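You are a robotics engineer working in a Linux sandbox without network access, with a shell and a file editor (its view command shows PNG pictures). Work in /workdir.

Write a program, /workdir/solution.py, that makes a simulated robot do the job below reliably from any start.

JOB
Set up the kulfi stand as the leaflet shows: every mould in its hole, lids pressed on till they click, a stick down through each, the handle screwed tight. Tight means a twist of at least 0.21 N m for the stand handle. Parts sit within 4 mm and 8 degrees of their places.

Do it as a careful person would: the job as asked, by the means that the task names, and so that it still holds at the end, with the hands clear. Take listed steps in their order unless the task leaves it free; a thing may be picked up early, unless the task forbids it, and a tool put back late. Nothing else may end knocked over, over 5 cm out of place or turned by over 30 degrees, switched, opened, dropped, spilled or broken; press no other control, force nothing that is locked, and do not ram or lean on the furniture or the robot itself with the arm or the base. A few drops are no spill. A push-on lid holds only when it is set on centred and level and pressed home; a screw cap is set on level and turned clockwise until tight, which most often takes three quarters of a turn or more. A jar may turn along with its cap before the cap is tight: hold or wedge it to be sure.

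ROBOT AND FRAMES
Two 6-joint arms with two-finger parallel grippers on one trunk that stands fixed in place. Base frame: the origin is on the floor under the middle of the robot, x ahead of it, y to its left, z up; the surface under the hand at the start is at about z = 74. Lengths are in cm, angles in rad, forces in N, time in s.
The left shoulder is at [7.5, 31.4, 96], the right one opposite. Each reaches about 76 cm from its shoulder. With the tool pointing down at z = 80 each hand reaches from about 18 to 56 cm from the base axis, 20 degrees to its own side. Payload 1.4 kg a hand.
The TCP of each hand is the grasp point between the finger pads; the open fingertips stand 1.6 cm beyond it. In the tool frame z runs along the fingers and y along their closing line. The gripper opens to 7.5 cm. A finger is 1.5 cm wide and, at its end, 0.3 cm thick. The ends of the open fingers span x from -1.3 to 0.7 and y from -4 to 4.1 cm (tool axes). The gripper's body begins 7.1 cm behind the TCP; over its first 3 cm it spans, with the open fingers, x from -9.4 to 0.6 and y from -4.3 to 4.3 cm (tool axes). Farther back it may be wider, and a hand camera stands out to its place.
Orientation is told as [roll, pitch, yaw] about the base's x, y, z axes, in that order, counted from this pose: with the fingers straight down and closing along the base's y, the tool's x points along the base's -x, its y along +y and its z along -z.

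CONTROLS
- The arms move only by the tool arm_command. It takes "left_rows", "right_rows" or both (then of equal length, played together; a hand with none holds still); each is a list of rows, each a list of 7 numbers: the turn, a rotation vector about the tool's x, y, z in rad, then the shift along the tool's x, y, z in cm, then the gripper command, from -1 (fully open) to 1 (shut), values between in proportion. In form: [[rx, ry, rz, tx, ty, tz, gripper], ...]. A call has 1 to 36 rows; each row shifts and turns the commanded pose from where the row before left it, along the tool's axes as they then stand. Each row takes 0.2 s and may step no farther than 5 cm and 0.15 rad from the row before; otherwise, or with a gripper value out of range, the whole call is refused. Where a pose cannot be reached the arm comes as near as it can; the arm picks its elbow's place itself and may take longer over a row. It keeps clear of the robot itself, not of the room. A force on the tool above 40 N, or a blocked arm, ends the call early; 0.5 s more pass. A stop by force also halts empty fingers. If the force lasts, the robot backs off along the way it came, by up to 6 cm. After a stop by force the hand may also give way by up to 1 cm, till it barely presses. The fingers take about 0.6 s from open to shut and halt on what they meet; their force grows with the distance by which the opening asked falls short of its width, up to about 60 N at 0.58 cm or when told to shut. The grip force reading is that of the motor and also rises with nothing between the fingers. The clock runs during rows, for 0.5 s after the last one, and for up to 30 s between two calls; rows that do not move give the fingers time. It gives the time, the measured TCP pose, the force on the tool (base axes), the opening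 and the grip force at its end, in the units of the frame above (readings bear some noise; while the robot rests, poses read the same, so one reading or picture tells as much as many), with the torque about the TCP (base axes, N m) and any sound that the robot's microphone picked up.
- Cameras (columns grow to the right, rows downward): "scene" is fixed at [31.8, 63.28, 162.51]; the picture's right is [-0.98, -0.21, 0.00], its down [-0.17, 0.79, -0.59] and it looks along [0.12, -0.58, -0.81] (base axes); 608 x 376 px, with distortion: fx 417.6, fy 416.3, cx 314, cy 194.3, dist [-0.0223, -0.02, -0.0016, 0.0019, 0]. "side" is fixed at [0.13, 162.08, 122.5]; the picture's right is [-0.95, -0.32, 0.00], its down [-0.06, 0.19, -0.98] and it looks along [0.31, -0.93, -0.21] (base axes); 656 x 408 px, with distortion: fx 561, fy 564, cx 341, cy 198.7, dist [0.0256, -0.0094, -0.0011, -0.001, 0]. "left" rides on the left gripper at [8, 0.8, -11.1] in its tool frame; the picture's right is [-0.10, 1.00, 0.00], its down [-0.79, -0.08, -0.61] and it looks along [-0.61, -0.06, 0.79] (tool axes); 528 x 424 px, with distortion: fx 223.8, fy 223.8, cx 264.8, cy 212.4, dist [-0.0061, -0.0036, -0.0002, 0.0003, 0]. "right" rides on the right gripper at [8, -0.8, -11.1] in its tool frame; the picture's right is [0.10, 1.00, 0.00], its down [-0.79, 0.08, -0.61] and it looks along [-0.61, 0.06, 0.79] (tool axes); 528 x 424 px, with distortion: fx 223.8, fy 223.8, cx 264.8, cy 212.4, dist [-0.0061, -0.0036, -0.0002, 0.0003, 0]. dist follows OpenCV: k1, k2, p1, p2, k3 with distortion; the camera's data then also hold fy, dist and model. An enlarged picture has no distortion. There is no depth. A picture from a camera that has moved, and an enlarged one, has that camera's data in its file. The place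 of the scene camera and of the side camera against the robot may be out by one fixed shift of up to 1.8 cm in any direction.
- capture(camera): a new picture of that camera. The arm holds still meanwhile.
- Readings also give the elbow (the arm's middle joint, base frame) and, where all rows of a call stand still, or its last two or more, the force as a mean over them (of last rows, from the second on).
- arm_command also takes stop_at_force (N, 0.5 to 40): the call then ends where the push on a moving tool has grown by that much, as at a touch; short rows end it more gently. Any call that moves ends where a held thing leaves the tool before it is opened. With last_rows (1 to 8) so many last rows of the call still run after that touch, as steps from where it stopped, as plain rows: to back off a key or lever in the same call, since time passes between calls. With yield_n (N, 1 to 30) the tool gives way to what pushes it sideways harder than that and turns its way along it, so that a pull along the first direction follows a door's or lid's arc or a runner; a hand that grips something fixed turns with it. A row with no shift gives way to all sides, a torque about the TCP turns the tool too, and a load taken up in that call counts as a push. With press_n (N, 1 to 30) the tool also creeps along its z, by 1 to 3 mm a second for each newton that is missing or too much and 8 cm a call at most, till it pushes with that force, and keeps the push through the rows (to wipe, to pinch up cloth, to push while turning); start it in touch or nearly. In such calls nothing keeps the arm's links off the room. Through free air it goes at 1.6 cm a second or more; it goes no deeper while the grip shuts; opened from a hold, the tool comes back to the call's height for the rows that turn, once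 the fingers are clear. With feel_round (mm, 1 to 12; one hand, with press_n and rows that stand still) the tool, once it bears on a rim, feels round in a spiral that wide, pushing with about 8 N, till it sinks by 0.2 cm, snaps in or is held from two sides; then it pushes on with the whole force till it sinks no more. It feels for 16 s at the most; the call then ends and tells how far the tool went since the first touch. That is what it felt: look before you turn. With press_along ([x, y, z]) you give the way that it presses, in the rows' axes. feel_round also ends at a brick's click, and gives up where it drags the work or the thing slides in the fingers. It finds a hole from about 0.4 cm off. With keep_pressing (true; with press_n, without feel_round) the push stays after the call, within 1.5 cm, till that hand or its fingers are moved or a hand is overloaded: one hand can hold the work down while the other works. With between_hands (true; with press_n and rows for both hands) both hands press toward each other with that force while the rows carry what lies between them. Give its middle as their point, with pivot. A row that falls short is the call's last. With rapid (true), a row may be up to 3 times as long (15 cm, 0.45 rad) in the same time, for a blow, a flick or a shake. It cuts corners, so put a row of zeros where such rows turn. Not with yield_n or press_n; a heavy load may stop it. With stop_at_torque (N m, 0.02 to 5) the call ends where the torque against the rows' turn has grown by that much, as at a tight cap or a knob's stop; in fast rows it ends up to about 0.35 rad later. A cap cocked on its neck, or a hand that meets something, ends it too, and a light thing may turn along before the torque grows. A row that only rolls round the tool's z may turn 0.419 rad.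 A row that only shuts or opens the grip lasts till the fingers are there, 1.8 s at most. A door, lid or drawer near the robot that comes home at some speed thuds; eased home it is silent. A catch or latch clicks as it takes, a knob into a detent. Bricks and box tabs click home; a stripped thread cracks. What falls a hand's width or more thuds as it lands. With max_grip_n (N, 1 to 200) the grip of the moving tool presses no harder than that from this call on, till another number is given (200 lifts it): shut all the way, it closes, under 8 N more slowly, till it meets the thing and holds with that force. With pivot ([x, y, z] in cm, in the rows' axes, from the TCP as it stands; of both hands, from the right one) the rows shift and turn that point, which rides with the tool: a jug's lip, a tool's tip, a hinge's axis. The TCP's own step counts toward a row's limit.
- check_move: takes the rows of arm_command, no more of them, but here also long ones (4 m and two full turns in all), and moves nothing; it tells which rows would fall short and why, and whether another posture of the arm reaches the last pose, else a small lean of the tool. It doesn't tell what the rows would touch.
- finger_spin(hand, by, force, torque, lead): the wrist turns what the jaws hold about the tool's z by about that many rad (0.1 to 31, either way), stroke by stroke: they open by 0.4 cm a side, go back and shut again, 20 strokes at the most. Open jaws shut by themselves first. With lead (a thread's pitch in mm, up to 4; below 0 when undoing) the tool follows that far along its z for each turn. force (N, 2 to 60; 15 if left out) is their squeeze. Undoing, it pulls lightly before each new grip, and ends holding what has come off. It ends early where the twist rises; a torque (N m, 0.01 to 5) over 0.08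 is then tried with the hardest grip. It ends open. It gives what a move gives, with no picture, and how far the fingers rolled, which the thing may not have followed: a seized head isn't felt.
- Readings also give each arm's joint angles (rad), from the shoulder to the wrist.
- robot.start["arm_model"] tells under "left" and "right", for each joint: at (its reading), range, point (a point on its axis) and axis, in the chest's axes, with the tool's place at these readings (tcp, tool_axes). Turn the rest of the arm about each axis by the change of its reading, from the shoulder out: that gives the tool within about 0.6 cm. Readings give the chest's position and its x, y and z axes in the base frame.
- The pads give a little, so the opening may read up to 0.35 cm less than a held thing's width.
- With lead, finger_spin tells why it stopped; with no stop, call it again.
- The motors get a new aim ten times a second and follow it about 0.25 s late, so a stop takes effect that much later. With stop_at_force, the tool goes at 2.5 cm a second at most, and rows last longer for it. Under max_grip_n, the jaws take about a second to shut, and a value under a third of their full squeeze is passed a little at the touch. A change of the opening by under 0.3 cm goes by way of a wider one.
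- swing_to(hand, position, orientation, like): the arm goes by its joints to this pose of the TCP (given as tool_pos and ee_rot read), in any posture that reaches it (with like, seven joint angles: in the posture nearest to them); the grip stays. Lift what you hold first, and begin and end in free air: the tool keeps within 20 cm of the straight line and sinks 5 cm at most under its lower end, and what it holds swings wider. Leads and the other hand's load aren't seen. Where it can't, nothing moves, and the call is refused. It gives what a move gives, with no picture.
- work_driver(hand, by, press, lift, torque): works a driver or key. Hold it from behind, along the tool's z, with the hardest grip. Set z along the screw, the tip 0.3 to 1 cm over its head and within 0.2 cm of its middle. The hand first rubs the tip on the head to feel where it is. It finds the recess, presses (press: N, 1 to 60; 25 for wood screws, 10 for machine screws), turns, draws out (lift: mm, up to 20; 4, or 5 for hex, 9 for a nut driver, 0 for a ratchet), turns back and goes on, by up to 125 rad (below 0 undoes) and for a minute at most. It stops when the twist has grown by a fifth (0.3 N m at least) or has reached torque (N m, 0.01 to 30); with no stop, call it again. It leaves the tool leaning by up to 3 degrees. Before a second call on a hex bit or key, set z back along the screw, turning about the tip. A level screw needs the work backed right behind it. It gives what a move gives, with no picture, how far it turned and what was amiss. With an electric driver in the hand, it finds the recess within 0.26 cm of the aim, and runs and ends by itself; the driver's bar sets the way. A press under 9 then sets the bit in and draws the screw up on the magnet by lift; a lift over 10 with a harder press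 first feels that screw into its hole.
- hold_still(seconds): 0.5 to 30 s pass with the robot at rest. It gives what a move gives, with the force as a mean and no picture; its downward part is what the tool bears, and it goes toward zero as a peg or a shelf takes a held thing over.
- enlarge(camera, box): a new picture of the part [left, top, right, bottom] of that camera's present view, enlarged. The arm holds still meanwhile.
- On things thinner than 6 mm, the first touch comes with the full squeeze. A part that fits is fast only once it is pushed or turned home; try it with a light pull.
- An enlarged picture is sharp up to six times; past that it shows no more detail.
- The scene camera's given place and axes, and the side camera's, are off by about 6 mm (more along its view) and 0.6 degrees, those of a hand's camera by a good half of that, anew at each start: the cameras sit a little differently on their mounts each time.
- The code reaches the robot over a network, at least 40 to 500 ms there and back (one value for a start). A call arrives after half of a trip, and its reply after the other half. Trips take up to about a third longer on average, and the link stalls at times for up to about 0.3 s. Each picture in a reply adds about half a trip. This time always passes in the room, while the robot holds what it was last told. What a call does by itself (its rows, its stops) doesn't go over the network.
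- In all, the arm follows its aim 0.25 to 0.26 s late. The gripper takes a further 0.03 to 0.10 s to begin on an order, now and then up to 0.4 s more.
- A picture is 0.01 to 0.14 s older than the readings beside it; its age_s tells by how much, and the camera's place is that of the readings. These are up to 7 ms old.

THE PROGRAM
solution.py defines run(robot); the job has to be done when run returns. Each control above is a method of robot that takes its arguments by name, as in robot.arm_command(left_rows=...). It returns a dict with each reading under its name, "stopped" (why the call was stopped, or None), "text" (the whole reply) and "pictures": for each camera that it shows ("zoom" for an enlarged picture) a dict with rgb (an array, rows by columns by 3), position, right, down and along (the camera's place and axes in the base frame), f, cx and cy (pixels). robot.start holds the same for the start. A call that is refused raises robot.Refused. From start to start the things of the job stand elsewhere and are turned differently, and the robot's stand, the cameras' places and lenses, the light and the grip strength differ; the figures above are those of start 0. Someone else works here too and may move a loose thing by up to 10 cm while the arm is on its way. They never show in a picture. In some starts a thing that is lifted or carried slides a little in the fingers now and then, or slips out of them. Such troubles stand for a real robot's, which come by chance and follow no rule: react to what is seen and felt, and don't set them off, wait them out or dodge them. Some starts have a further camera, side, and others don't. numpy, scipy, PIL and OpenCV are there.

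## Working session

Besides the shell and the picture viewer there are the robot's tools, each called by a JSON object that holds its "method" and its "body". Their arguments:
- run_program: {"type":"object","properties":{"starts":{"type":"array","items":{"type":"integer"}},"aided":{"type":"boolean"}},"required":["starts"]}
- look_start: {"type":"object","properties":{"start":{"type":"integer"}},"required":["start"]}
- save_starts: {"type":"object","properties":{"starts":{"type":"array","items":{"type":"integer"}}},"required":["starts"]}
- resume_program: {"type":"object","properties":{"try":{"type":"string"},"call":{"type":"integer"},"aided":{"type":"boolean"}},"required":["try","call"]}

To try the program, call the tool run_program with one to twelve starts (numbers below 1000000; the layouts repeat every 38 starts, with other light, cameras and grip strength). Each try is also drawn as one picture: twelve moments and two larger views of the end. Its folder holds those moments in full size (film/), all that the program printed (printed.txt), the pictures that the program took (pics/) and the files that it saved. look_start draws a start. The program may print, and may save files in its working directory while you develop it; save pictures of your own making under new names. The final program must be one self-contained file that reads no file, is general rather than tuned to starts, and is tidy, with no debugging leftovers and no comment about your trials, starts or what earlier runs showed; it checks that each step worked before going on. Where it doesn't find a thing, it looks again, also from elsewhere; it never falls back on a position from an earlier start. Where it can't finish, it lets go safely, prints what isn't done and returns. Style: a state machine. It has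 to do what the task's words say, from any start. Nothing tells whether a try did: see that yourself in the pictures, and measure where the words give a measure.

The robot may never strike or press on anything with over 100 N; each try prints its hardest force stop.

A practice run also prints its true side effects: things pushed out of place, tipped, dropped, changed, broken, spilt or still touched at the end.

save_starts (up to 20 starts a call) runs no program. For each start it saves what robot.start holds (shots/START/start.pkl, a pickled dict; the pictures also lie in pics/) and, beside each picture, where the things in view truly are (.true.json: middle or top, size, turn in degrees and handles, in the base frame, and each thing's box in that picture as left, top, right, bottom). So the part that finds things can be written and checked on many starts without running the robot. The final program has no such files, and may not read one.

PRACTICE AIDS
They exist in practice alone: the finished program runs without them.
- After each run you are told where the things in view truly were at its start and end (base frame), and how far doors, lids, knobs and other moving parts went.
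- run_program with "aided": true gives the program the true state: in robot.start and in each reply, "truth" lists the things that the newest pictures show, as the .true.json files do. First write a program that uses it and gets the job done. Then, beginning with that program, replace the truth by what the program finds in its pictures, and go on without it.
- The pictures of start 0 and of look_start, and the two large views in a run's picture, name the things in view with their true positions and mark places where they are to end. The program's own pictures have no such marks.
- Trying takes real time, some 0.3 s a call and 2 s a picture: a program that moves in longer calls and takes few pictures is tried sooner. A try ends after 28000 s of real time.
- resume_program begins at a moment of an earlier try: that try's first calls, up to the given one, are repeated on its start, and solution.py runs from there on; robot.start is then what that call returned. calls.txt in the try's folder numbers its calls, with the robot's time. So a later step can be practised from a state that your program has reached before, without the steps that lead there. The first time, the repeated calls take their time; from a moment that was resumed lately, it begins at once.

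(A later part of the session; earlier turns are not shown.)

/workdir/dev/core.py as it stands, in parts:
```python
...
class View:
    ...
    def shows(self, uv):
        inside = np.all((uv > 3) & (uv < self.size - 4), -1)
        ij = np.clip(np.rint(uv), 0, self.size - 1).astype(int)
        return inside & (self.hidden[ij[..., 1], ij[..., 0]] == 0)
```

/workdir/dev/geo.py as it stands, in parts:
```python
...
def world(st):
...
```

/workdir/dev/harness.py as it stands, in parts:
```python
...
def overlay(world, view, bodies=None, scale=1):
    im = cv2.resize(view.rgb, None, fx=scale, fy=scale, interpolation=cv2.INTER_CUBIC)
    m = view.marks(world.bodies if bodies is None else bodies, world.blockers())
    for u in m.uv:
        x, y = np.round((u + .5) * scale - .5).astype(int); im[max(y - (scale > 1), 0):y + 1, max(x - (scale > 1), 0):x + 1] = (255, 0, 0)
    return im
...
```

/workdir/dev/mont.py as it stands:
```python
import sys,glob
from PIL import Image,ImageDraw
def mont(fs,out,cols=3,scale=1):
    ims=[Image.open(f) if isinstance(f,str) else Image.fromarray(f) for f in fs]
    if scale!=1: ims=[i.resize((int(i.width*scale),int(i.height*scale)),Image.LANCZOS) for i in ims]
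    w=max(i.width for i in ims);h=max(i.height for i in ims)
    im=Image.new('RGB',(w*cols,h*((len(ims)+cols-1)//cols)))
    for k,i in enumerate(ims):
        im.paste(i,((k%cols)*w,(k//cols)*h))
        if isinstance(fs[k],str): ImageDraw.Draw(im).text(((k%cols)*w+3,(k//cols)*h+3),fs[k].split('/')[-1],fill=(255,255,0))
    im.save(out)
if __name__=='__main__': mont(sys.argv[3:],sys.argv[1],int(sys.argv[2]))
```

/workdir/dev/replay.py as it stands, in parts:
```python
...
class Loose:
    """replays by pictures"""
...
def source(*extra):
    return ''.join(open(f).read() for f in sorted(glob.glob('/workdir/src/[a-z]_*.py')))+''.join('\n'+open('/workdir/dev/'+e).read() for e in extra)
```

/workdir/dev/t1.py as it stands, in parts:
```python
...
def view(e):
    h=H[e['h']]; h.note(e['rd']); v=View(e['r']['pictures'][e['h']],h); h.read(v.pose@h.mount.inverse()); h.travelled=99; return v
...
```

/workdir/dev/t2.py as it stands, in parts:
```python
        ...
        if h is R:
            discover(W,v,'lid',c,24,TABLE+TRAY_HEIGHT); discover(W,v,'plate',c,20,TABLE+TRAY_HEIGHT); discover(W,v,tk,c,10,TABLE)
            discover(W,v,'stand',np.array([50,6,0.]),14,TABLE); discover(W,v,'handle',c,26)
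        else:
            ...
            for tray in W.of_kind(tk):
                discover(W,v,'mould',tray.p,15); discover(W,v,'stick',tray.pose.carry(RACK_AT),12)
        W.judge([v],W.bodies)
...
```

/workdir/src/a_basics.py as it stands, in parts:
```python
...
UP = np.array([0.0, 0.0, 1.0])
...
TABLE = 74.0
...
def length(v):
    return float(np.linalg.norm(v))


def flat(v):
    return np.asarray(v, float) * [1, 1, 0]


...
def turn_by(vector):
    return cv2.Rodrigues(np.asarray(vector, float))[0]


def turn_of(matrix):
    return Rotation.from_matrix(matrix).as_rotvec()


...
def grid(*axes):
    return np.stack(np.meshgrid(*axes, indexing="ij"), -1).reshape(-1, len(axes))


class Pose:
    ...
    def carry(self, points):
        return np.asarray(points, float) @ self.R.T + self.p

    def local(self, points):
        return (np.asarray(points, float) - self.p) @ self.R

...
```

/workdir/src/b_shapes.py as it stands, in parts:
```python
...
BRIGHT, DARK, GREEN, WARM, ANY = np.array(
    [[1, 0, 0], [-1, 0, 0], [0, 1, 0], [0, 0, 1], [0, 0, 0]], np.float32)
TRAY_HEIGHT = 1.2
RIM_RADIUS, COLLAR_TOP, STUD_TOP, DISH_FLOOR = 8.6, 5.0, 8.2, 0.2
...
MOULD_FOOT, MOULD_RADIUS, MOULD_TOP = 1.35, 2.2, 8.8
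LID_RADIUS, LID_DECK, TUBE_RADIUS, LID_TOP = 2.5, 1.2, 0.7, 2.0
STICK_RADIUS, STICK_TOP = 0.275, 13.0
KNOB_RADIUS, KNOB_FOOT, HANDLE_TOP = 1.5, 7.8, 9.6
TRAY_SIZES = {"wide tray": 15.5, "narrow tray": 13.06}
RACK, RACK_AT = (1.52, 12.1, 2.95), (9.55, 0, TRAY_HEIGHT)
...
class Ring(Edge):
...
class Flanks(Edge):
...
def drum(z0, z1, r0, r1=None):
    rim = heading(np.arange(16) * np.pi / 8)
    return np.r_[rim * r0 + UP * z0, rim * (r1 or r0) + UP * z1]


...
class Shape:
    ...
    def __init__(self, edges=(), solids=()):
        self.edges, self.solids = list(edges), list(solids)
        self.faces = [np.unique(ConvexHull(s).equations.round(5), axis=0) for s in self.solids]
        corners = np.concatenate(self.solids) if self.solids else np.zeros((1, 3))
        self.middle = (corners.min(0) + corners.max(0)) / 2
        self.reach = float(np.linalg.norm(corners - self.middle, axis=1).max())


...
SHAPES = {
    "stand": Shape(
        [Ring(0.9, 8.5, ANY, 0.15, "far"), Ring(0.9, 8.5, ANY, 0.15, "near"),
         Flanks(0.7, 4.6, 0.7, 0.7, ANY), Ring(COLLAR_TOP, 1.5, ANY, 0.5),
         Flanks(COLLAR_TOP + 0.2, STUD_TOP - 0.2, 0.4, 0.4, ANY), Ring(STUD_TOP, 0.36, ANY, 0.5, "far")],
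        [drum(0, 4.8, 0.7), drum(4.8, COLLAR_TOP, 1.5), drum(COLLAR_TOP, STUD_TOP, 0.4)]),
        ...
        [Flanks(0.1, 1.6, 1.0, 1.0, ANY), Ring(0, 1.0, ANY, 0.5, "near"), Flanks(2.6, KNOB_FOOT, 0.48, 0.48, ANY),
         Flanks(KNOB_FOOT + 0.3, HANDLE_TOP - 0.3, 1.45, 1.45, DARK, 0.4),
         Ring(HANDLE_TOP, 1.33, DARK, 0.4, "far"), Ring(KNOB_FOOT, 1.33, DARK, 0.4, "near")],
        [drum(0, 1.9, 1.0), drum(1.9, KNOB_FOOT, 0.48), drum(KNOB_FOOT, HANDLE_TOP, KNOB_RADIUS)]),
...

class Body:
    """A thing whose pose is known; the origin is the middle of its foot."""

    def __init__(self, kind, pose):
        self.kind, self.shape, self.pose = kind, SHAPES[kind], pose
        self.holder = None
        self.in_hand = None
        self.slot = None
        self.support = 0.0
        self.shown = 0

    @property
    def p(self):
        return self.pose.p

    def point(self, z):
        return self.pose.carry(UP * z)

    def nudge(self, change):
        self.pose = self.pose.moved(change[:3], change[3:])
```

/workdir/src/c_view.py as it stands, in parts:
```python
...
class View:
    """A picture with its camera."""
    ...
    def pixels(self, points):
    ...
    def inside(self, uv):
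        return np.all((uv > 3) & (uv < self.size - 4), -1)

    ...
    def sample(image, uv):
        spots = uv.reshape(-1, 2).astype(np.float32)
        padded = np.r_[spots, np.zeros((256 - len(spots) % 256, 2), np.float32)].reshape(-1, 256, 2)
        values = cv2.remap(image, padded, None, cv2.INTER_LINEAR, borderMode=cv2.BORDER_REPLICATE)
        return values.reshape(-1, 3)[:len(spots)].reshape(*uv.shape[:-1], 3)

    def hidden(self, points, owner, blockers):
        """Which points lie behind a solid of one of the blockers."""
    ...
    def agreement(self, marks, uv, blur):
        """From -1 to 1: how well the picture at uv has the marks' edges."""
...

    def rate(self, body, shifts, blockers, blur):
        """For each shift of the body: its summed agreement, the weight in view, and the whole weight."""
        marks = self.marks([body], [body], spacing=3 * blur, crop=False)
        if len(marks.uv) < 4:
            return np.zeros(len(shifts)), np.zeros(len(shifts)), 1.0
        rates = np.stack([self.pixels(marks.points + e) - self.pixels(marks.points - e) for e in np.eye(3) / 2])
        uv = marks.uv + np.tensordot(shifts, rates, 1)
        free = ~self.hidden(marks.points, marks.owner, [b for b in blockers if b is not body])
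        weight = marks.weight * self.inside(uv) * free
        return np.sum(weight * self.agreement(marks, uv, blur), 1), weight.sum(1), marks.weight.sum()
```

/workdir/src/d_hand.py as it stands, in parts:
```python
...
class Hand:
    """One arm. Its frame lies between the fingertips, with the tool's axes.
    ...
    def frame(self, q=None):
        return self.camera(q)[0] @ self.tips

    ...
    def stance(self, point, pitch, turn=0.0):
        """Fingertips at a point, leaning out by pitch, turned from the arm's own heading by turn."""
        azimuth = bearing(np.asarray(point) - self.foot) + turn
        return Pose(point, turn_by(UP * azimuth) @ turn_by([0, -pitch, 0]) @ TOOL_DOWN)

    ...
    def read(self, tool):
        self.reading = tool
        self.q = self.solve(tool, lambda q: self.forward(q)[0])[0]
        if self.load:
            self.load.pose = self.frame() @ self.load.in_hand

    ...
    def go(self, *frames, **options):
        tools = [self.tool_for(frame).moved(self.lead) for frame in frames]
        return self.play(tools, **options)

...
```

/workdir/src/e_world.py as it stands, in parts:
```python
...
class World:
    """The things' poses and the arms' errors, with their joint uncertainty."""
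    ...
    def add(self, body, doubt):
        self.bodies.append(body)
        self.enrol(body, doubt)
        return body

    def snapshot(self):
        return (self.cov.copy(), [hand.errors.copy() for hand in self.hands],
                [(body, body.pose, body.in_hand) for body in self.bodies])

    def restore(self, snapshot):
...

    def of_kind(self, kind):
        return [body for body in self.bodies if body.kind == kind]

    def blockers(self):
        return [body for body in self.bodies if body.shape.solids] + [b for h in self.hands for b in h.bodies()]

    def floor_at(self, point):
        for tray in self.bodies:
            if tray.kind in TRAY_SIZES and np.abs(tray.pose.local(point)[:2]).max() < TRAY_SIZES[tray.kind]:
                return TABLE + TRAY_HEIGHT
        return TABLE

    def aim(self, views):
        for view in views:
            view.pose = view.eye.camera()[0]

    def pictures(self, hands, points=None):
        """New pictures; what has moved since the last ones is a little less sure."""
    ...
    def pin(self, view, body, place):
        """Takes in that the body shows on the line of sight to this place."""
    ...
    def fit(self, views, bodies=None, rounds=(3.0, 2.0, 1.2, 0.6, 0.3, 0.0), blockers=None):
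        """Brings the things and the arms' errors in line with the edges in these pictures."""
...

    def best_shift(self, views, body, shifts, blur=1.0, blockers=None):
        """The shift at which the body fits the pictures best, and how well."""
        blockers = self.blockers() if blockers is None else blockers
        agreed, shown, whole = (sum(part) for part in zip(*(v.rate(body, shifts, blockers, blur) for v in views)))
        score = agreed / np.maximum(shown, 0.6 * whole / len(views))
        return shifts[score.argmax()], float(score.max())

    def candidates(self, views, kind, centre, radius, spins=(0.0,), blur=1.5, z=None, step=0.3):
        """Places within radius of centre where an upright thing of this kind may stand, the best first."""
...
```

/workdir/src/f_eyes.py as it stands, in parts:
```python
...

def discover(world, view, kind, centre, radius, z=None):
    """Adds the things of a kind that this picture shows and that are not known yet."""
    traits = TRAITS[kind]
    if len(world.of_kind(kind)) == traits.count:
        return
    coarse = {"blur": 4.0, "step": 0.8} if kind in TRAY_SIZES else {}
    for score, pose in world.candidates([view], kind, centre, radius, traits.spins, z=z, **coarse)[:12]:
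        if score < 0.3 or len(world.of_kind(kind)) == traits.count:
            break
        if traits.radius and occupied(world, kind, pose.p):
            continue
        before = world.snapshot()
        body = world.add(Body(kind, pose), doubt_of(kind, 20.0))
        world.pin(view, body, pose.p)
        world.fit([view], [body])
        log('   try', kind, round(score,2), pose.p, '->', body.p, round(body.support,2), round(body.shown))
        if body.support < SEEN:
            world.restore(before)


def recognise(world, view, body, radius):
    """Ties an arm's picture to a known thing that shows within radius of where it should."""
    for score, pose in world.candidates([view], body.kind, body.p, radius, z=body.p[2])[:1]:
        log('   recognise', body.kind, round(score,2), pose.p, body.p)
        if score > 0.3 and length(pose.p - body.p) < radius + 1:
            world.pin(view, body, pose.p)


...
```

```bash
cd /workdir; python - <<'E'
p='src/e_world.py'; s=open(p).read()
a=s.index("    def best_shift(")
s=s[:a]+'''    def candidates(self, view, kind, centre, radius, spins=(0.0,), z=None, allowed=None, coarse=1.0):
        """Places within radius of centre where an upright thing of this kind may stand, the best first."""
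        self.aim([view])
        blockers = [b for b in self.blockers() if b.kind != kind or b.holder]
        steps, tile = np.arange(-5, 6) * 0.3 * coarse, 3.0 * coarse
        offsets = np.arange(-np.ceil(radius / tile), np.ceil(radius / tile) + 1) * tile
        found = []
        for middle in flat(centre) + grid(offsets, offsets, [0.0]):
            middle[2] = self.floor_at(middle) if z is None else z
            places = middle + grid(steps, steps, [0.0])
            places = places[np.linalg.norm(flat(places - centre), axis=1) <= radius]
            places = places[allowed(places)] if allowed else places
            if not len(places) or not view.inside(view.pixels(middle + SHAPES[kind].middle)):
                continue
            for spin in spins:
                pose = Pose(middle, turn_by(UP * spin))
                scores = view.rate(Body(kind, pose), places - middle, blockers, 1.5 * coarse)
                found.append((float(scores.max()), Pose(places[scores.argmax()], pose.R)))
        found.sort(key=lambda item: -item[0])
        apart = []
        for score, pose in found:
            if all(length(flat(pose.p - other.p)) > 2.0 for _, other in apart):
                apart.append((score, pose))
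        return apart


'''
open(p,'w').write(s)
p='src/c_view.py'; s=open(p).read()
a=s.index("    def rate(")
s=s[:a]+'''    def rate(self, body, shifts, blockers, blur):
        """How well the picture would bear the body out after each of these shifts."""
        marks = self.marks([body], [body], spacing=3 * blur, crop=False)
        if len(marks.uv) < 4:
            return np.zeros(len(shifts))
        rates = np.stack([self.pixels(marks.points + e) - self.pixels(marks.points - e) for e in np.eye(3) / 2])
        uv = marks.uv + np.tensordot(shifts, rates, 1)
        weight = marks.weight * self.inside(uv) * ~self.hidden(marks.points, marks.owner, blockers)
        return np.sum(weight * self.agreement(marks, uv, blur), 1) / np.maximum(weight.sum(1), 0.6 * marks.weight.sum())


'''
open(p,'w').write(s)
p='src/f_eyes.py'; s=open(p).read()
s=s.replace('''def discover(world, view, kind, centre, radius, z=None):''','''def discover(world, view, kind, centre, radius, **options):''')
s=s.replace('''    coarse = {"blur": 4.0, "step": 0.8} if kind in TRAY_SIZES else {}
    for score, pose in world.candidates([view], kind, centre, radius, traits.spins, z=z, **coarse)[:12]:''','''    for score, pose in world.candidates(view, kind, centre, radius, traits.spins, **options)[:12]:''')
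s=s.replace("world.candidates([view], body.kind","world.candidates(view, body.kind")
open(p,'w').write(s)
p='dev/t2.py'; s=open(p).read()
s=s.replace(",TABLE+TRAY",",z=TABLE+TRAY").replace("c,10,TABLE)","c,10,z=TABLE,coarse=2.5)").replace("14,TABLE)","14,z=TABLE)").replace("tray.pose.carry(RACK_AT),12)","tray.pose.carry(RACK_AT),11.5,allowed=lambda P:np.abs(tray.pose.local(P)[:,0]-RACK_AT[0])<.3)")
open(p,'w').write(s)
E
cd dev; export OMP_NUM_THREADS=1; for s in 0 5 12 21 30; do python t2.py $s > /tmp/o$s.txt 2>&1 & if [ $s = 5 -o $s = 21 ]; then wait; fi; done; wait; for s in 0 5 12 21 30; do grep -E "right 3|left 1|jaws|mean|^\[|Error" /tmp/o$s.txt; done
```

```text
right 3 4 li:0.95 li:0.90 li:0.87 pl:0.99 wi:0.96 st:0.74 ha:0.69
jaws right [ 0.23 -0.23 -0.48] [0.05 0.31 0.01] 0.8875735084047504
left 1 5 li:0.91 li:0.88 li:0.82 pl:0.93 wi:0.96 st:0.81 ha:0.59 na:0.95 mo:0.77 mo:0.65 mo:0.66 mo:0.77 mo:0.73 mo:0.72 st:0.70 st:0.80 st:0.71 st:0.73 st:0.76
jaws left [ 0.25 -0.14 -0.2 ] [ 0.31  0.22 -0.11] 0.8899802852466495
mean [-1.04  0.14 -0.  ] max dev [0.13 0.17 0.02] {'wide tray': 1, 'narrow tray': 1, 'stand': 1, 'plate': 1, 'mould': 6, 'lid': 6, 'stick': 6, 'handle': 1}
[-0.21 -0.23  0.16 -0.01 -2.13 -2.87 -0.47 -0.35 -0.04] [-0.65 -0.11 -0.19] [ 0.12 -0.59] [-0.13  0.2   0.06]
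[-0.29  0.09  0.07  4.26 -0.35  0.58 -0.27 -0.08  0.03] [ 0.7   0.09 -0.17] [ 0.46 -0.54] [-0.06  0.17  0.17]
right 3 5 pl:0.97 wi:0.95 st:0.69 ha:0.71 li:0.95 li:0.88 li:0.86
jaws right [-0.18 -0.21  0.43] [ 0.04  0.42 -0.03] 0.8591325997148365
left 1 6 pl:0.93 wi:0.96 st:0.68 ha:0.65 li:0.86 li:0.81 na:0.92 mo:0.74 mo:0.62 mo:0.83 mo:0.72 mo:0.77 mo:0.77 st:0.72 st:0.63 st:0.70 st:0.73 st:0.71 st:0.72
jaws left [ 0.01  0.16 -0.47] [-0.06  0.29  0.22] 0.9040458156986313
mean [ 0.24  0.53 -0.  ] max dev [0.15 0.19 0.03] {'wide tray': 1, 'narrow tray': 1, 'stand': 1, 'plate': 1, 'mould': 6, 'lid': 6, 'stick': 6, 'handle': 1}
[ 0.34 -0.07  0.05 -0.37  1.77  4.19 -0.26 -0.13  0.  ] [-0.05  0.2   0.21] [ 0.1  -0.78] [ 0.21  0.27 -0.17]
[ 0.23  0.06 -0.05  0.17  2.21 -1.52 -0.36  0.1  -0.02] [ 0.06 -0.21 -0.18] [ 0.19 -0.46] [0.04 0.04 0.11]
right 3 5 pl:0.98 wi:0.96 st:0.70 ha:0.72 li:0.96 li:0.89 li:0.88
jaws right [-0.22 -0.12  0.08] [-0.17  0.34  0.13] 0.8658027942670288
left 1 6 pl:0.88 wi:0.94 st:0.74 ha:0.59 li:0.81 li:0.79 na:0.83 mo:0.74 mo:0.61 mo:0.69 mo:-0.04 mo:0.74 mo:0.71 st:0.72 st:0.68 st:0.46 st:0.68 st:0.67 st:0.55
jaws left [ 0.17  0.34 -0.15] [0.04 0.36 0.02] 0.8803585723840988
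mean [-0.53 -0.01 -0.  ] max dev [0.1  7.63 0.03] {'wide tray': 1, 'narrow tray': 1, 'stand': 1, 'plate': 1, 'mould': 6, 'lid': 6, 'stick': 6, 'handle': 1}
[ 0.07 -0.14  0.03  2.89  0.69  2.48 -0.25 -0.11  0.  ] [ 0.48  0.28 -0.13] [ 0.23 -0.48] [0.22 0.08 0.03]
[ 0.05  0.32 -0.02  0.97  1.34 -3.96 -0.34 -0.01 -0.05] [-0.48 -0.28 -0.03] [-0.1  -0.79] [-0.14 -0.1   0.03]
right 3 4 li:0.43 li:0.63 li:0.89 pl:0.98 wi:0.94 st:0.75 ha:-0.03
jaws right [ 0.01 -0.35  0.64] [-0.07  0.42  0.02] 0.8737099004759754
left 1 5 li:0.80 li:0.82 pl:0.90 wi:0.92 st:0.75 ha:-0.25 na:0.93 mo:0.68 mo:0.79 mo:0.66 mo:0.76 mo:0.73 mo:0.78 st:0.74 st:0.52 st:0.72 st:0.69 st:0.73 st:0.74
jaws left [ 0.11  0.26 -0.27] [ 0.12  0.21 -0.02] 0.8884091510140719
mean [-0.27  0.08 -0.  ] max dev [0.43 0.15 0.01] {'wide tray': 1, 'narrow tray': 1, 'stand': 1, 'plate': 1, 'mould': 6, 'lid': 6, 'stick': 6, 'handle': 1}
[-0.05  0.07  0.1   3.23  0.3   4.69 -0.16 -0.23  0.02] [ 0.81 -0.17  0.27] [-0.14 -0.37] [ 0.15  0.27 -0.4 ]
[-0.33 -0.08  0.   -1.19 -2.09 -1.35 -0.15  0.04  0.03] [-0.8   0.18 -0.05] [ 0.37 -0.12] [-0.12 -0.08 -0.12]
right 3 4 li:0.58 pl:0.98 wi:0.95 st:0.78 ha:0.67 li:0.95 li:0.88
jaws right [-0.17 -0.14  0.21] [ 0.13  0.37 -0.1 ] 0.8747463340166503
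left 1 5 li:0.32 pl:0.90 wi:0.95 st:0.79 ha:0.61 li:0.85 na:0.84 mo:0.71 mo:0.75 mo:0.66 mo:0.76 mo:0.11 mo:0.68 st:0.73 st:0.38 st:0.72 st:0.70 st:0.64 st:0.59
jaws left [ 0.19  0.11 -0.16] [0.02 0.39 0.05] 0.8802460096512177
mean [-0.1   0.02 -0.  ] max dev [0.11 7.61 0.03] {'wide tray': 1, 'narrow tray': 1, 'stand': 1, 'plate': 1, 'mould': 6, 'lid': 6, 'stick': 6, 'handle': 1}
[-0.17 -0.26 -0.04 -1.73 -1.05  0.86 -0.24  0.05 -0.04] [-0.93  0.08  0.09] [ 0.17 -0.48] [ 0.24  0.11 -0.16]
[-0.4   0.29  0.03  2.78  0.85 -0.47 -0.44 -0.05 -0.1 ] [ 0.96 -0.08 -0.17] [ 0.32 -0.94] [-0.02  0.02 -0.01]
```

```bash
cd /workdir/dev; export OMP_NUM_THREADS=1; python t2.py 21 v | head -22; python t2.py 12 v | grep -E "mould|^left"; python t2.py 30 v | grep -E "mould|lid|^right"; python - <<'E'
from PIL import Image
a=[Image.open(f'/workdir/pics/s{s}.png') for s in (21,12,30)]
w,h=a[0].width//4,a[0].height//2
im=Image.new('RGB',(w*3,int(h*.7)*2))
for k,(i,c,r) in enumerate([(0,0,0),(1,0,1),(2,0,1),(0,3,0),(1,1,1),(2,1,1)]): im.paste(a[i].crop((c*w,r*h,c*w+w,r*h+int(h*.7))),((k%3)*w,(k//3)*int(h*.7)))
im.save('/workdir/pics/a.png')
E
```

```text
   try lid 0.93 [ 35.  -26.4  75.2] -> [ 34.99 -26.6   75.2 ] 0.91 40
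   try lid 0.92 [ 34.1 -18.6  75.2] -> [ 33.97 -18.73  75.2 ] 0.9 39
   try lid 0.9 [ 35.9 -34.2  75.2] -> [ 34.8  -34.22  75.2 ] 0.9 42
   try lid 0.89 [ 33.2 -11.1  75.2] -> [ 32.94 -11.    75.2 ] 0.48 37
   try lid 0.85 [41.6 -9.9 75.2] -> [41.47 -9.27 75.2 ] 0.68 32
   try lid 0.82 [50.  -8.7 75.2] -> [50.35 -8.19 75.2 ] 0.8 28
   try plate 0.73 [ 53.  -26.7  75.2] -> [ 50.17 -26.87  75.2 ] 0.92 114
   try wide tray 0.88 [ 42.5  -21.75  74.  ] -> [ 42.96 -21.72  74.01] 0.9 78
   try stand 0.7 [45.8  8.1 74. ] -> [45.81  8.18 74.  ] 0.75 28
   try handle 0.72 [51.5 -2.1 74. ] -> [51.46 -2.11 74.  ] 0.58 11
right 0 4 li:0.92 li:0.90 li:0.90 li:0.43 li:0.64 li:0.81 pl:0.92 wi:0.90 st:0.75 ha:0.58
right 1 4 li:0.96 li:0.96 li:0.95 li:0.47 li:0.52 li:0.89 pl:0.95 wi:0.91 st:0.74 ha:0.11
right 2 4 li:0.87 li:0.84 li:0.95 li:0.50 li:0.59 li:0.74 pl:0.95 wi:0.75 st:0.53 ha:0.45
right 3 4 li:0.43 li:0.63 li:0.89 pl:0.98 wi:0.94 st:0.75 ha:-0.03
jaws right [ 0.01 -0.35  0.64] [-0.07  0.42  0.02] 0.8737099004759754
   recognise stand 0.69 [47.49  9.47 74.  ] [47.19  7.37 74.  ]
   recognise lid 0.74 [47.08 -9.51 75.19] [ 47.08 -10.11  75.19]
   recognise lid 0.79 [ 39.96 -10.87  75.21] [ 39.66 -10.27  75.21]
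   recognise lid 0.09 [ 33.19 -11.43  75.2 ] [ 31.69 -10.83  75.2 ]
   try narrow tray 0.83 [43.25 32.5  74.  ] -> [43.14 32.78 73.99] 0.73 61
   try mould 0.7 [34.44 24.98 75.2 ] -> [34.44 24.96 75.2 ] 0.7 40
   try mould 0.69 [42.84 24.38 75.2 ] -> [42.82 24.47 75.2 ] 0.82 32
   try mould 0.64 [44.16 24.08 75.2 ] -> [44.34 24.14 75.2 ] 0.67 34
   try mould 0.63 [35.76 32.48 75.2 ] -> [35.88 32.4  75.2 ] 0.64 39
   try mould 0.61 [35.76 24.08 75.2 ] -> [35.87 24.16 75.2 ] 0.61 39
   try mould 0.58 [40.26 28.58 75.2 ] -> [40.35 28.55 75.2 ] 0.46 34
   try mould 0.58 [44.16 32.48 75.2 ] -> [44.33 32.45 75.2 ] 0.66 29
   try mould 0.54 [44.46 40.88 75.2 ] -> [44.46 40.76 75.2 ] 0.58 34
left 0 5 pl:0.65 wi:0.94 st:0.65 ha:0.50 li:0.91 li:0.75 li:0.70 na:0.85 mo:0.71 mo:0.64 mo:0.61 mo:0.46 mo:0.66 mo:0.58 st:0.61 st:0.59 st:0.50
left 1 6 pl:0.88 wi:0.94 st:0.74 ha:0.59 li:0.81 li:0.79 na:0.83 mo:0.74 mo:0.61 mo:0.69 mo:-0.04 mo:0.74 mo:0.71 st:0.72 st:0.68 st:0.46 st:0.68 st:0.67 st:0.55
left 2 6 pl:0.59 wi:0.94 st:0.46 ha:0.49 li:0.91 li:0.72 li:0.69 na:0.93 mo:0.77 mo:0.67 mo:0.76 mo:0.05 mo:0.68 mo:0.68 st:0.73 st:0.65 st:0.62 st:0.72 st:0.60 st:0.52
left 3 6 li:0.57 pl:0.81 wi:0.91 st:0.71 ha:0.51 li:0.74 li:0.82 li:0.77 li:0.01 li:0.54 na:0.93 mo:0.67 mo:0.75 mo:0.06 mo:0.65 st:0.65 st:0.63 st:0.69 st:0.71
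mean [-0.53 -0.01 -0.  ] max dev [0.1  7.63 0.03] {'wide tray': 1, 'narrow tray': 1, 'stand': 1, 'plate': 1, 'mould': 6, 'lid': 6, 'stick': 6, 'handle': 1}
   try lid 0.91 [ 36.5 -34.8  75.2] -> [ 37.65 -34.92  75.2 ] 0.9 41
   try lid 0.9 [ 35.9 -27.   75.2] -> [ 36.25 -26.98  75.2 ] 0.32 40
   try lid 0.89 [ 35.3 -19.5  75.2] -> [ 35.51 -19.67  75.2 ] 0.35 38
   try lid 0.86 [ 34.7 -12.3  75.2] -> [ 34.89 -12.38  75.2 ] 0.39 37
   try lid 0.8 [ 42.2 -11.7  75.2] -> [ 42.36 -11.88  75.2 ] 0.41 32
   try lid 0.76 [ 49.4 -11.4  75.2] -> [ 49.57 -11.39  75.2 ] 0.22 29
   try lid 0.38 [ 51.5 -10.5  75.2] -> [ 52.53 -10.03  75.2 ] 0.61 28
right 0 3 li:0.90 li:0.64 pl:0.92 wi:0.94 st:0.71 ha:0.67
   try lid 0.96 [ 37.4 -18.   75.2] -> [ 37.33 -18.    75.2 ] 0.96 35
   try lid 0.96 [ 36.8 -10.2  75.2] -> [ 36.82 -10.16  75.2 ] 0.94 44
   try lid 0.93 [44.9 -9.6 75.2] -> [44.86 -9.64 75.2 ] 0.91 38
   try lid 0.92 [ 38.  -25.8  75.2] -> [ 37.85 -25.81  75.2 ] 0.94 30
right 1 4 li:0.93 li:0.63 pl:0.94 wi:0.95 st:0.71 ha:0.66 li:0.96 li:0.94 li:0.91 li:0.94
right 2 4 li:0.94 li:0.67 pl:0.94 wi:0.81 st:0.54 ha:0.58 li:0.82 li:0.74 li:0.71 li:0.84
right 3 4 li:0.58 pl:0.98 wi:0.95 st:0.78 ha:0.67 li:0.95 li:0.88
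   recognise lid 0.74 [52.43 -9.54 75.2 ] [53.33 -8.94 75.2 ]
   recognise lid 0.78 [ 45.05 -10.03  75.2 ] [44.45 -9.73 75.2 ]
   recognise lid 0.27 [36.3  -8.77 75.2 ] [ 36.6  -10.27  75.2 ]
   try mould 0.63 [36.5 23.9 75.2] -> [36.52 24.02 75.2 ] 0.67 39
   try mould 0.62 [44.9 23.9 75.2] -> [45.05 23.98 75.2 ] 0.76 31
   try mould 0.62 [36.5 32.3 75.2] -> [36.59 32.26 75.2 ] 0.61 39
   try mould 0.6 [36.5 40.7 75.2] -> [36.63 40.58 75.2 ] 0.65 39
   try mould 0.55 [40.7 28.4 75.2] -> [40.88 28.52 75.2 ] 0.45 32
   try mould 0.49 [44.9 32.3 75.2] -> [45.13 32.27 75.2 ] 0.62 27
mean [-0.1   0.02 -0.  ] max dev [0.11 7.61 0.03] {'wide tray': 1, 'narrow tray': 1, 'stand': 1, 'plate': 1, 'mould': 6, 'lid': 6, 'stick': 6, 'handle': 1}
```

View /workdir/pics/a.png

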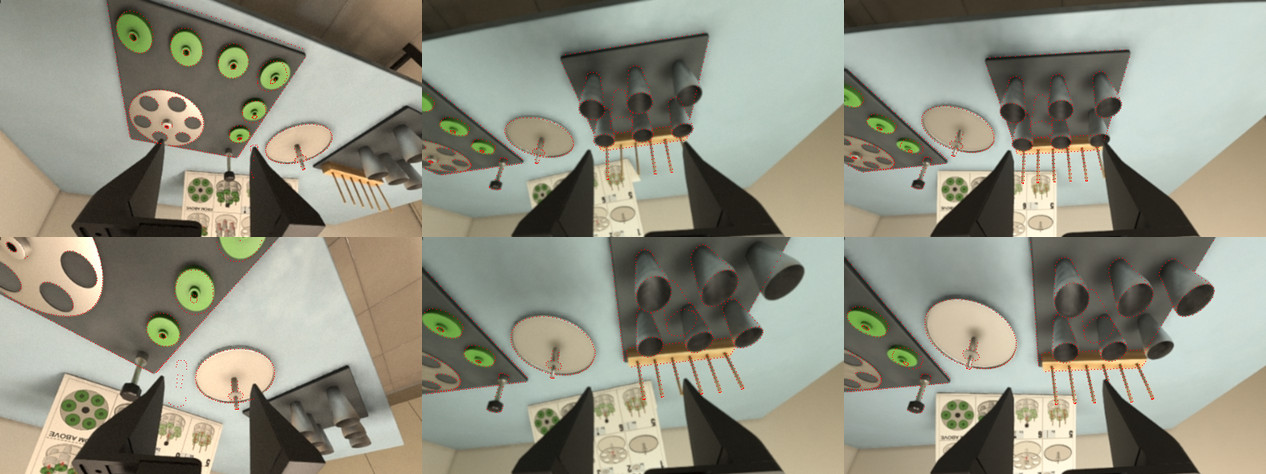

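```bash
cd /workdir; python - <<'E'
p='src/e_world.py'; s=open(p).read()
s=s.replace('''    def of_kind(self, kind):
        return [body for body in self.bodies if body.kind == kind]
''','''    def of_kind(self, kind):
        return [body for body in self.bodies if body.kind == kind]

    def one(self, kind):
        return self.of_kind(kind)[0]
''')
open(p,'w').write(s)
p='src/b_shapes.py'; s=open(p).read()
s=s.replace('''        self.middle = (corners.min(0) + corners.max(0)) / 2
''','''        self.middle, self.top = (corners.min(0) + corners.max(0)) / 2, corners[:, 2].max()
''')
s=s.replace('''    def nudge(self, change):''','''    def box(self, margin=0.0):
        """Points that enclose it."""
        reach = TRAITS[self.kind].radius + margin
        return self.pose.carry(drum(-margin, self.shape.top + margin, reach))

    def nudge(self, change):''')
s=s.replace('''class Body:''','''Traits = namedtuple("Traits", "count radius spins")
TRAITS = {
    "wide tray": Traits(1, 0.0, np.radians([-12, -6, 0, 6, 12])),
    "narrow tray": Traits(1, 0.0, np.radians([-12, -6, 0, 6, 12])),
    "stand": Traits(1, RIM_RADIUS, [0.0]),
    "plate": Traits(1, RIM_RADIUS, np.radians(np.arange(0, 60, 10))),
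    "mould": Traits(6, MOULD_RADIUS, [0.0]),
    "lid": Traits(6, LID_RADIUS, [0.0]),
    "stick": Traits(6, STICK_RADIUS, [0.0]),
    "handle": Traits(1, KNOB_RADIUS, [0.0]),
}


class Body:''')
open(p,'w').write(s)
E
cat > src/f_eyes.py <<'E'
# ---------------------------------------------------------------- finding things

SEEN = 0.5
RIGHT_TRAY, LEFT_TRAY, MIDDLE = np.array([[47.0, -21.0, TABLE], [44.0, 31.0, TABLE], [50.0, 6.0, TABLE]])
LOOKOUTS = {
    "right": [((30, -23, 98), 24, 0), ((38, -14, 95), 20, -20), ((36, -30, 92), 30, 35), ((40, -8, 93), 22, 10)],
    "left": [((28, 31, 100), 24, 0), ((36, 20, 98), 25, 25), ((36, 38, 98), 32, -30), ((38, 16, 94), 22, -10)],
}


def doubt_of(kind, shift):
    lean = 0.025 if kind == "stick" else 0.002
    return [shift, shift, 0.03, lean, lean, 0.08]


def occupied(world, kind, place, but=None):
    return any(body is not but and not body.holder and body.kind not in TRAY_SIZES
               and length(flat(body.p - place)) < max(TRAITS[kind].radius + TRAITS[body.kind].radius - 0.8, 2.0)
               for body in world.bodies)


def discover(world, view, kind, centre, radius, **options):
    """Adds the things of a kind that this picture shows and that are not known yet."""
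    traits = TRAITS[kind]
    if len(world.of_kind(kind)) == traits.count:
        return
    found = world.candidates(view, kind, centre, radius, traits.spins, **options)
    camera = view.pose
    for score, pose in found[:14]:
        if score < 0.35 or len(world.of_kind(kind)) == traits.count:
            break
        place = view.eye.camera()[0].carry(camera.local(pose.p))
        if traits.radius and occupied(world, kind, place):
            continue
        before = world.snapshot()
        body = world.add(Body(kind, pose), doubt_of(kind, 20.0))
        world.pin(view, body, place)
        world.fit([view], [body])
        log('   try', kind, round(score,2), pose.p, '->', body.p, round(body.support,2), round(body.shown))
        if body.support < SEEN:
            world.restore(before)


def recognise(world, view, body, radius):
    """Ties an arm's picture to a known thing that shows within radius of where it should."""
    for score, pose in world.candidates(view, body.kind, body.p, radius, z=body.p[2])[:1]:
        log('   recognise', body.kind, round(score,2), pose.p, body.p)
        if score > 0.4:
            world.pin(view, body, pose.p)


def take_stock(world, view):
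    """Drops the things that this picture disproves, and adds those that it shows."""
    if world.bodies:
        world.fit([view])
    for body in world.bodies:
        if body.shown > 12 and body.support < 0.25 and body.kind not in TRAY_SIZES:
            log('   ghost', body.kind, body.p, body.support, body.shown)
    world.bodies = [b for b in world.bodies if b.shown < 12 or b.support > 0.25 or b.kind in TRAY_SIZES]
    if view.eye.side == "right":
        discover(world, view, "lid", RIGHT_TRAY, 26, z=TABLE + TRAY_HEIGHT)
        discover(world, view, "plate", RIGHT_TRAY, 20, z=TABLE + TRAY_HEIGHT)
        discover(world, view, "wide tray", RIGHT_TRAY, 10, z=TABLE, coarse=2.5)
    else:
        discover(world, view, "narrow tray", LEFT_TRAY, 10, z=TABLE, coarse=2.5)
        for tray in world.of_kind("narrow tray"):
            discover(world, view, "mould", tray.p, 18)
            discover(world, view, "stick", tray.pose.carry(RACK_AT), RACK[1] - 0.5,
                     allowed=lambda places: np.abs(tray.pose.local(places)[:, 0] - RACK_AT[0]) < 0.3)
    discover(world, view, "stand", MIDDLE, 15, z=TABLE)
    discover(world, view, "handle", RIGHT_TRAY, 28)


def measure_jaws(world, view):
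    """Finds where the fingertips truly are against the hand's camera."""
    hand = view.eye
    first = hand.robot.start["pictures"][hand.side]
    view = View({**first, "rgb": np.maximum(view.rgb, first["rgb"])}, hand)
    before = world.snapshot()
    jaws = world.add(Body("open jaws", hand.frame()), [0.3] * 3 + [0.006] * 3)
    jaws.holder, jaws.in_hand = hand, Pose()
    world.fit([view], [jaws], rounds=(3.0, 2.0, 1.2, 0.8, 0.5, 0.3, 0.0, 0.0), blockers=[])
    hand.tips = hand.tips @ jaws.in_hand
    log('jaws', hand.side, jaws.in_hand.p, np.degrees(turn_of(jaws.in_hand.R)), jaws.support)
    world.restore(before)


def survey(world, hand, first_time):
    for number, (point, pitch, turn) in enumerate(LOOKOUTS[hand.side]):
        hand.go(hand.stance(point, np.radians(pitch), np.radians(turn)), rest=2)
        view, = world.pictures([hand])
        if first_time and number == 0:
            measure_jaws(world, view)
            for stand in world.of_kind("stand"):
                recognise(world, view, stand, 9.0)
                for lid in sorted(world.of_kind("lid"), key=lambda lid: length(lid.p - stand.p)):
                    recognise(world, view, lid, 2.5)
        take_stock(world, view)
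        log(hand.side, number, ' '.join('%s:%.2f' % (b.kind[:3], b.support) for b in world.bodies if b.shown > 5))
    point, pitch, _ = LOOKOUTS[hand.side][0]
    hand.go(hand.stance(point, np.radians(pitch)))


E
cat > dev/t2.py <<'E'
import sys,json; sys.path.insert(0,'/workdir/dev')
from replay import *
from mont import mont
exec(source('harness.py'))
V=len(sys.argv)>2
def log(*a):
    if V or not str(a[0]).startswith('   t'): print(*a)
s=int(sys.argv[1]); robot=Loose(f'/workdir/runs/010_start{s}')
R, L = Hand(robot, 'right'), Hand(robot, 'left'); R.partner, L.partner = L, R
W=World([R,L]); out=[]; t0=time.time()
for h in (R,L): survey(W,h,True)
T=json.load(open(f'/workdir/shots/{s}/pics/000_scene.true.json'))['things']
E=[]
for t in T:
    k={'kulfi stand':'stand','holder plate':'plate','kulfi mould':'mould','bamboo stick':'stick','mould lid':'lid'}[t['name']]
    P=np.array([b.point(t['size'][2]/2) for b in W.of_kind(k)]).reshape(-1,3); d=P-t['centre']
    E.append(d[np.linalg.norm(d,axis=1).argmin()] if len(d) else [9,9,9])
E=np.array(E); print('mean',E.mean(0),'max dev',np.abs(E-E.mean(0)).max(0),[len(W.of_kind(k)) for k in TRAITS],W.one('handle').p,time.time()-t0)
E
cd dev; export OMP_NUM_THREADS=1; for s in 0 5 12 21 30; do python t2.py $s > /tmp/o$s.txt 2>&1 & if [ $s = 5 -o $s = 21 ]; then wait; fi; done; wait; for s in 0 5 12 21 30; do grep -E "ghost|jaws|mean|^\[|Error" /tmp/o$s.txt; done
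```

```text
jaws right [ 0.24 -0.23 -0.48] [0.05 0.32 0.01] 0.8761853815942949
   ghost handle [ 59.26 -10.75  75.2 ] 0.06905408425252593 20.199999999999996
   ghost handle [ 60.18 -10.75  75.2 ] 0.09846059851654142 23.4
jaws left [ 0.25 -0.14 -0.2 ] [ 0.31  0.21 -0.11] 0.8848364441538937
   ghost handle [62.94  1.59 74.  ] -0.19900726466913934 18.199999999999996
   ghost mould [59.95 23.22 74.  ] -0.13995118035633247 28.0
   ghost handle [ 72.17 -15.12  74.  ] 0.23500500124736642 16.999999999999996
mean [-0.97  0.18 -0.  ] max dev [0.09 0.18 0.02] [1, 1, 1, 1, 6, 6, 6, 1] [59.14 -8.78 75.2 ] 6.74400520324707
jaws right [-0.18 -0.21  0.42] [ 0.03  0.43 -0.02] 0.8620821069533545
   ghost handle [ 66.61 -28.77  74.  ] 0.12800351907384708 13.0
jaws left [ 0.01  0.16 -0.47] [-0.08  0.29  0.23] 0.908003608099474
   ghost handle [ 58.1  -10.62  75.2 ] 0.12699397677225882 17.299999999999997
mean [ 0.22  0.54 -0.  ] max dev [0.15 0.19 0.03] [1, 1, 1, 1, 6, 6, 6, 1] [58.75 -9.87 75.2 ] 6.293384552001953
jaws right [-0.22 -0.12  0.08] [-0.17  0.34  0.13] 0.8594529407346692
jaws left [ 0.16  0.34 -0.14] [0.02 0.33 0.03] 0.8600096547809141
mean [-0.46  0.52 -0.  ] max dev [0.12 0.2  0.03] [1, 1, 1, 1, 6, 6, 6, 1] [ 57.55 -10.93  75.2 ] 5.516154050827026
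jaws right [ 0.02 -0.35  0.64] [-0.07  0.45  0.06] 0.8478265480717937
jaws left [ 0.11  0.26 -0.28] [ 0.11  0.19 -0.04] 0.8916760902143578
mean [-0.17  0.13 -0.  ] max dev [0.34 0.23 0.02] [1, 1, 1, 1, 6, 6, 6, 1] [ 55.43 -10.98  75.19] 5.372224569320679
jaws right [-0.17 -0.14  0.2 ] [ 0.12  0.36 -0.09] 0.8622475177947719
jaws left [ 0.19  0.11 -0.16] [0.02 0.39 0.05] 0.8679673759700507
mean [-0.09  0.56  0.  ] max dev [0.11 0.22 0.03] [1, 1, 1, 1, 6, 6, 6, 1] [59.13 -9.03 75.19] 5.254275321960449
```

```bash
cd /workdir/dev; export OMP_NUM_THREADS=1; cat > t4.py <<'E'
import sys,json; sys.path.insert(0,'/workdir/dev')
from replay import *
from mont import mont
exec(source('harness.py'))
def log(*a): pass
out=[]
_ts=take_stock
for s in (0,5,12,21,30):
    robot=Loose(f'/workdir/runs/010_start{s}')
    R, L = Hand(robot, 'right'), Hand(robot, 'left'); R.partner, L.partner = L, R
    W=World([R,L]); VS=[]
    def take_stock(w,v): _ts(w,v); VS.append((v,v.pose))
    for h in (R,L): survey(W,h,True)
    hd=W.one('handle')
    for v,p in VS:
        v.pose=p; u=v.pixels(hd.point(5)).astype(int); im=overlay(W,v,[hd],3); im=np.pad(im,((200,200),(200,200),(0,0)))
        out.append(im[u[1]*3+200-105:u[1]*3+200+105,u[0]*3+200-75:u[0]*3+200+75])
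mont(out,'/workdir/pics/a.png',8,1)
E
python t4.py
```

```text
(no output)
```

View /workdir/pics/a.png

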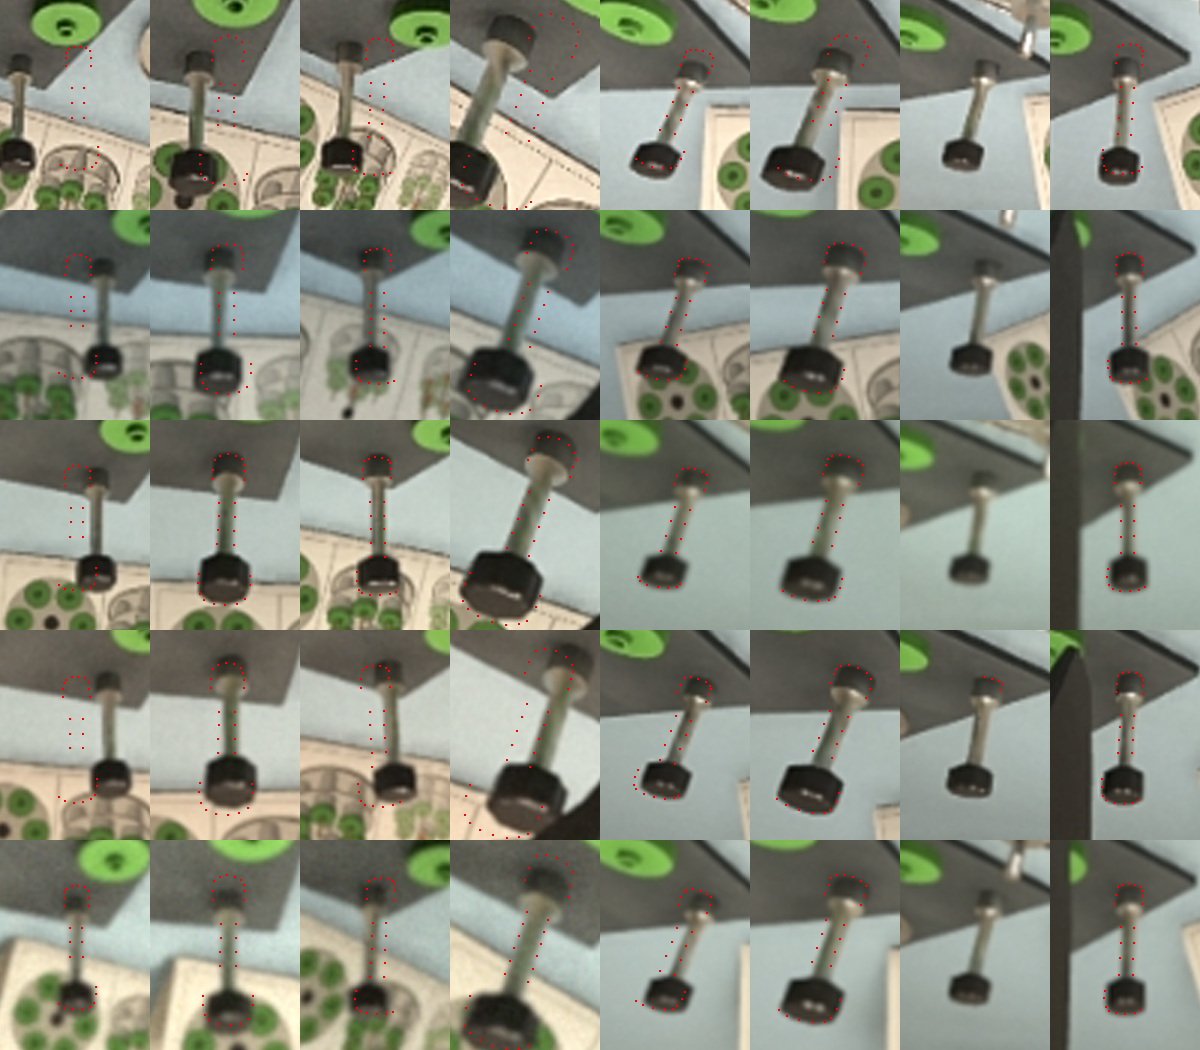

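```bash
cd /workdir; python - <<'E'
p='src/b_shapes.py'; s=open(p).read()
s=s.replace('''         Flanks(KNOB_FOOT + 0.3, HANDLE_TOP - 0.3, 1.45, 1.45, DARK, 0.4),
         Ring(HANDLE_TOP, 1.33, DARK, 0.4, "far"), Ring(KNOB_FOOT, 1.33, DARK, 0.4, "near")],''','''         Flanks(KNOB_FOOT + 0.3, HANDLE_TOP - 0.3, 1.45, 1.45, DARK, 0.7),
         Ring(HANDLE_TOP, 1.4, DARK, 0.7, "far"), Ring(KNOB_FOOT, 1.4, DARK, 0.5, "near")],''')
open(p,'w').write(s)
p='src/f_eyes.py'; s=open(p).read()
s=s.replace('''    discover(world, view, "handle", RIGHT_TRAY, 28)
''','''    discover(world, view, "handle", RIGHT_TRAY, 24, allowed=black_knob(view))
''')
s=s.replace('''def discover(''','''def black_knob(view):
    """A test of places: does a black knob show above them?"""
    limit = 0.3 * np.percentile(view.channels[..., 0], 85)
    spots = UP * np.linspace(KNOB_FOOT + 0.2, HANDLE_TOP, 5)[:, None, None]
    return lambda places: np.median(view.sample(view.channels, view.pixels(places + spots))[..., 0], 0) < limit


def discover(''')
s=s.replace('discover(world, view, "mould", tray.p, 18)','discover(world, view, "mould", tray.p, 15)')
open(p,'w').write(s)
E
cd dev; export OMP_NUM_THREADS=1; for s in 0 5 12 21 30; do python t2.py $s v > /tmp/o$s.txt 2>&1 & if [ $s = 5 -o $s = 21 ]; then wait; fi; done; wait; for s in 0 5 12 21 30; do grep -E "ghost|try handle|mean|^\[|Error" /tmp/o$s.txt; done; grep -E "^(left|right)" /tmp/o0.txt
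```

```text
   try handle 0.68 [ 60.5 -13.2  75.2] -> [ 60.38 -13.22  75.2 ] 0.63 21
   ghost handle [ 59.33 -10.75  75.2 ] 0.14737689740153112 25.1
   try handle 0.75 [ 60.2 -10.8  75.2] -> [ 60.27 -10.78  75.2 ] 0.75 25
   ghost handle [ 60.15 -10.75  75.2 ] 0.14855290197158666 30.6
   try handle 0.68 [ 60.5 -10.2  75.2] -> [ 60.77 -10.14  75.2 ] 0.66 30
mean [-0.97  0.18 -0.  ] max dev [0.09 0.18 0.02] [1, 1, 1, 1, 6, 6, 6, 1] [ 60.25 -10.37  75.2 ] 5.382211685180664
   try handle 0.7 [57.8 -8.4 75.2] -> [58.   -8.12 75.2 ] 0.72 21
mean [ 0.22  0.54 -0.  ] max dev [0.15 0.19 0.03] [1, 1, 1, 1, 6, 6, 6, 1] [58.78 -9.88 75.2 ] 4.907843112945557
   try handle 0.72 [56.6 -9.9 75.2] -> [56.92 -9.66 75.2 ] 0.71 21
mean [-0.46  0.52 -0.  ] max dev [0.11 0.22 0.03] [1, 1, 1, 1, 6, 6, 6, 1] [ 57.57 -10.94  75.2 ] 5.117759943008423
   try handle 0.71 [53.6 -9.3 75.2] -> [53.82 -9.16 75.2 ] 0.71 21
mean [-0.16  0.13 -0.  ] max dev [0.34 0.23 0.02] [1, 1, 1, 1, 6, 6, 6, 1] [ 55.47 -11.    75.2 ] 5.124436378479004
   try handle 0.68 [59.6 -9.  75.2] -> [59.7  -8.82 75.2 ] 0.65 21
mean [-0.09  0.57  0.  ] max dev [0.11 0.23 0.03] [1, 1, 1, 1, 6, 6, 6, 1] [59.14 -9.01 75.19] 4.757387638092041
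right 0 lid:0.90 lid:0.90 lid:0.89 lid:0.87 lid:0.83 lid:0.76 pla:0.94 wid:0.93 sta:0.70 han:0.63
right 1 lid:0.92 lid:0.94 lid:0.93 lid:0.90 lid:0.89 lid:0.86 pla:0.95 wid:0.95 sta:0.73 han:0.32
right 2 lid:0.96 lid:0.87 lid:0.85 lid:0.78 lid:0.76 lid:0.74 pla:0.95 wid:0.88 sta:0.96 han:0.75
right 3 lid:0.95 lid:0.90 lid:0.87 pla:0.99 wid:0.96 sta:0.75 han:0.66
left 0 lid:0.84 lid:0.79 lid:0.71 pla:0.76 wid:0.97 sta:0.68 han:0.64 nar:0.73 mou:0.71 mou:0.66 mou:0.68 mou:0.65 mou:0.72 mou:0.61 sti:0.71 sti:0.71 sti:0.71 sti:0.69 sti:0.63
left 1 lid:0.91 lid:0.88 lid:0.82 pla:0.93 wid:0.96 sta:0.75 han:0.76 nar:0.95 mou:0.77 mou:0.65 mou:0.66 mou:0.77 mou:0.73 mou:0.72 sti:0.70 sti:0.80 sti:0.70 sti:0.73 sti:0.76
left 2 lid:0.64 lid:0.71 lid:0.73 lid:0.62 pla:0.67 wid:0.96 sta:0.48 han:0.64 nar:0.94 mou:0.72 mou:0.66 mou:0.80 mou:0.71 mou:0.70 mou:0.77 sti:0.77 sti:0.71 sti:0.75 sti:0.72 sti:0.74 sti:0.76
left 3 lid:0.60 lid:0.66 lid:0.81 lid:0.86 lid:0.77 lid:0.76 pla:0.83 wid:0.95 sta:0.70 han:0.60 nar:0.95 mou:0.70 mou:0.69 mou:0.68 sti:-0.03 sti:0.76 sti:0.68 sti:0.68 sti:0.75
```

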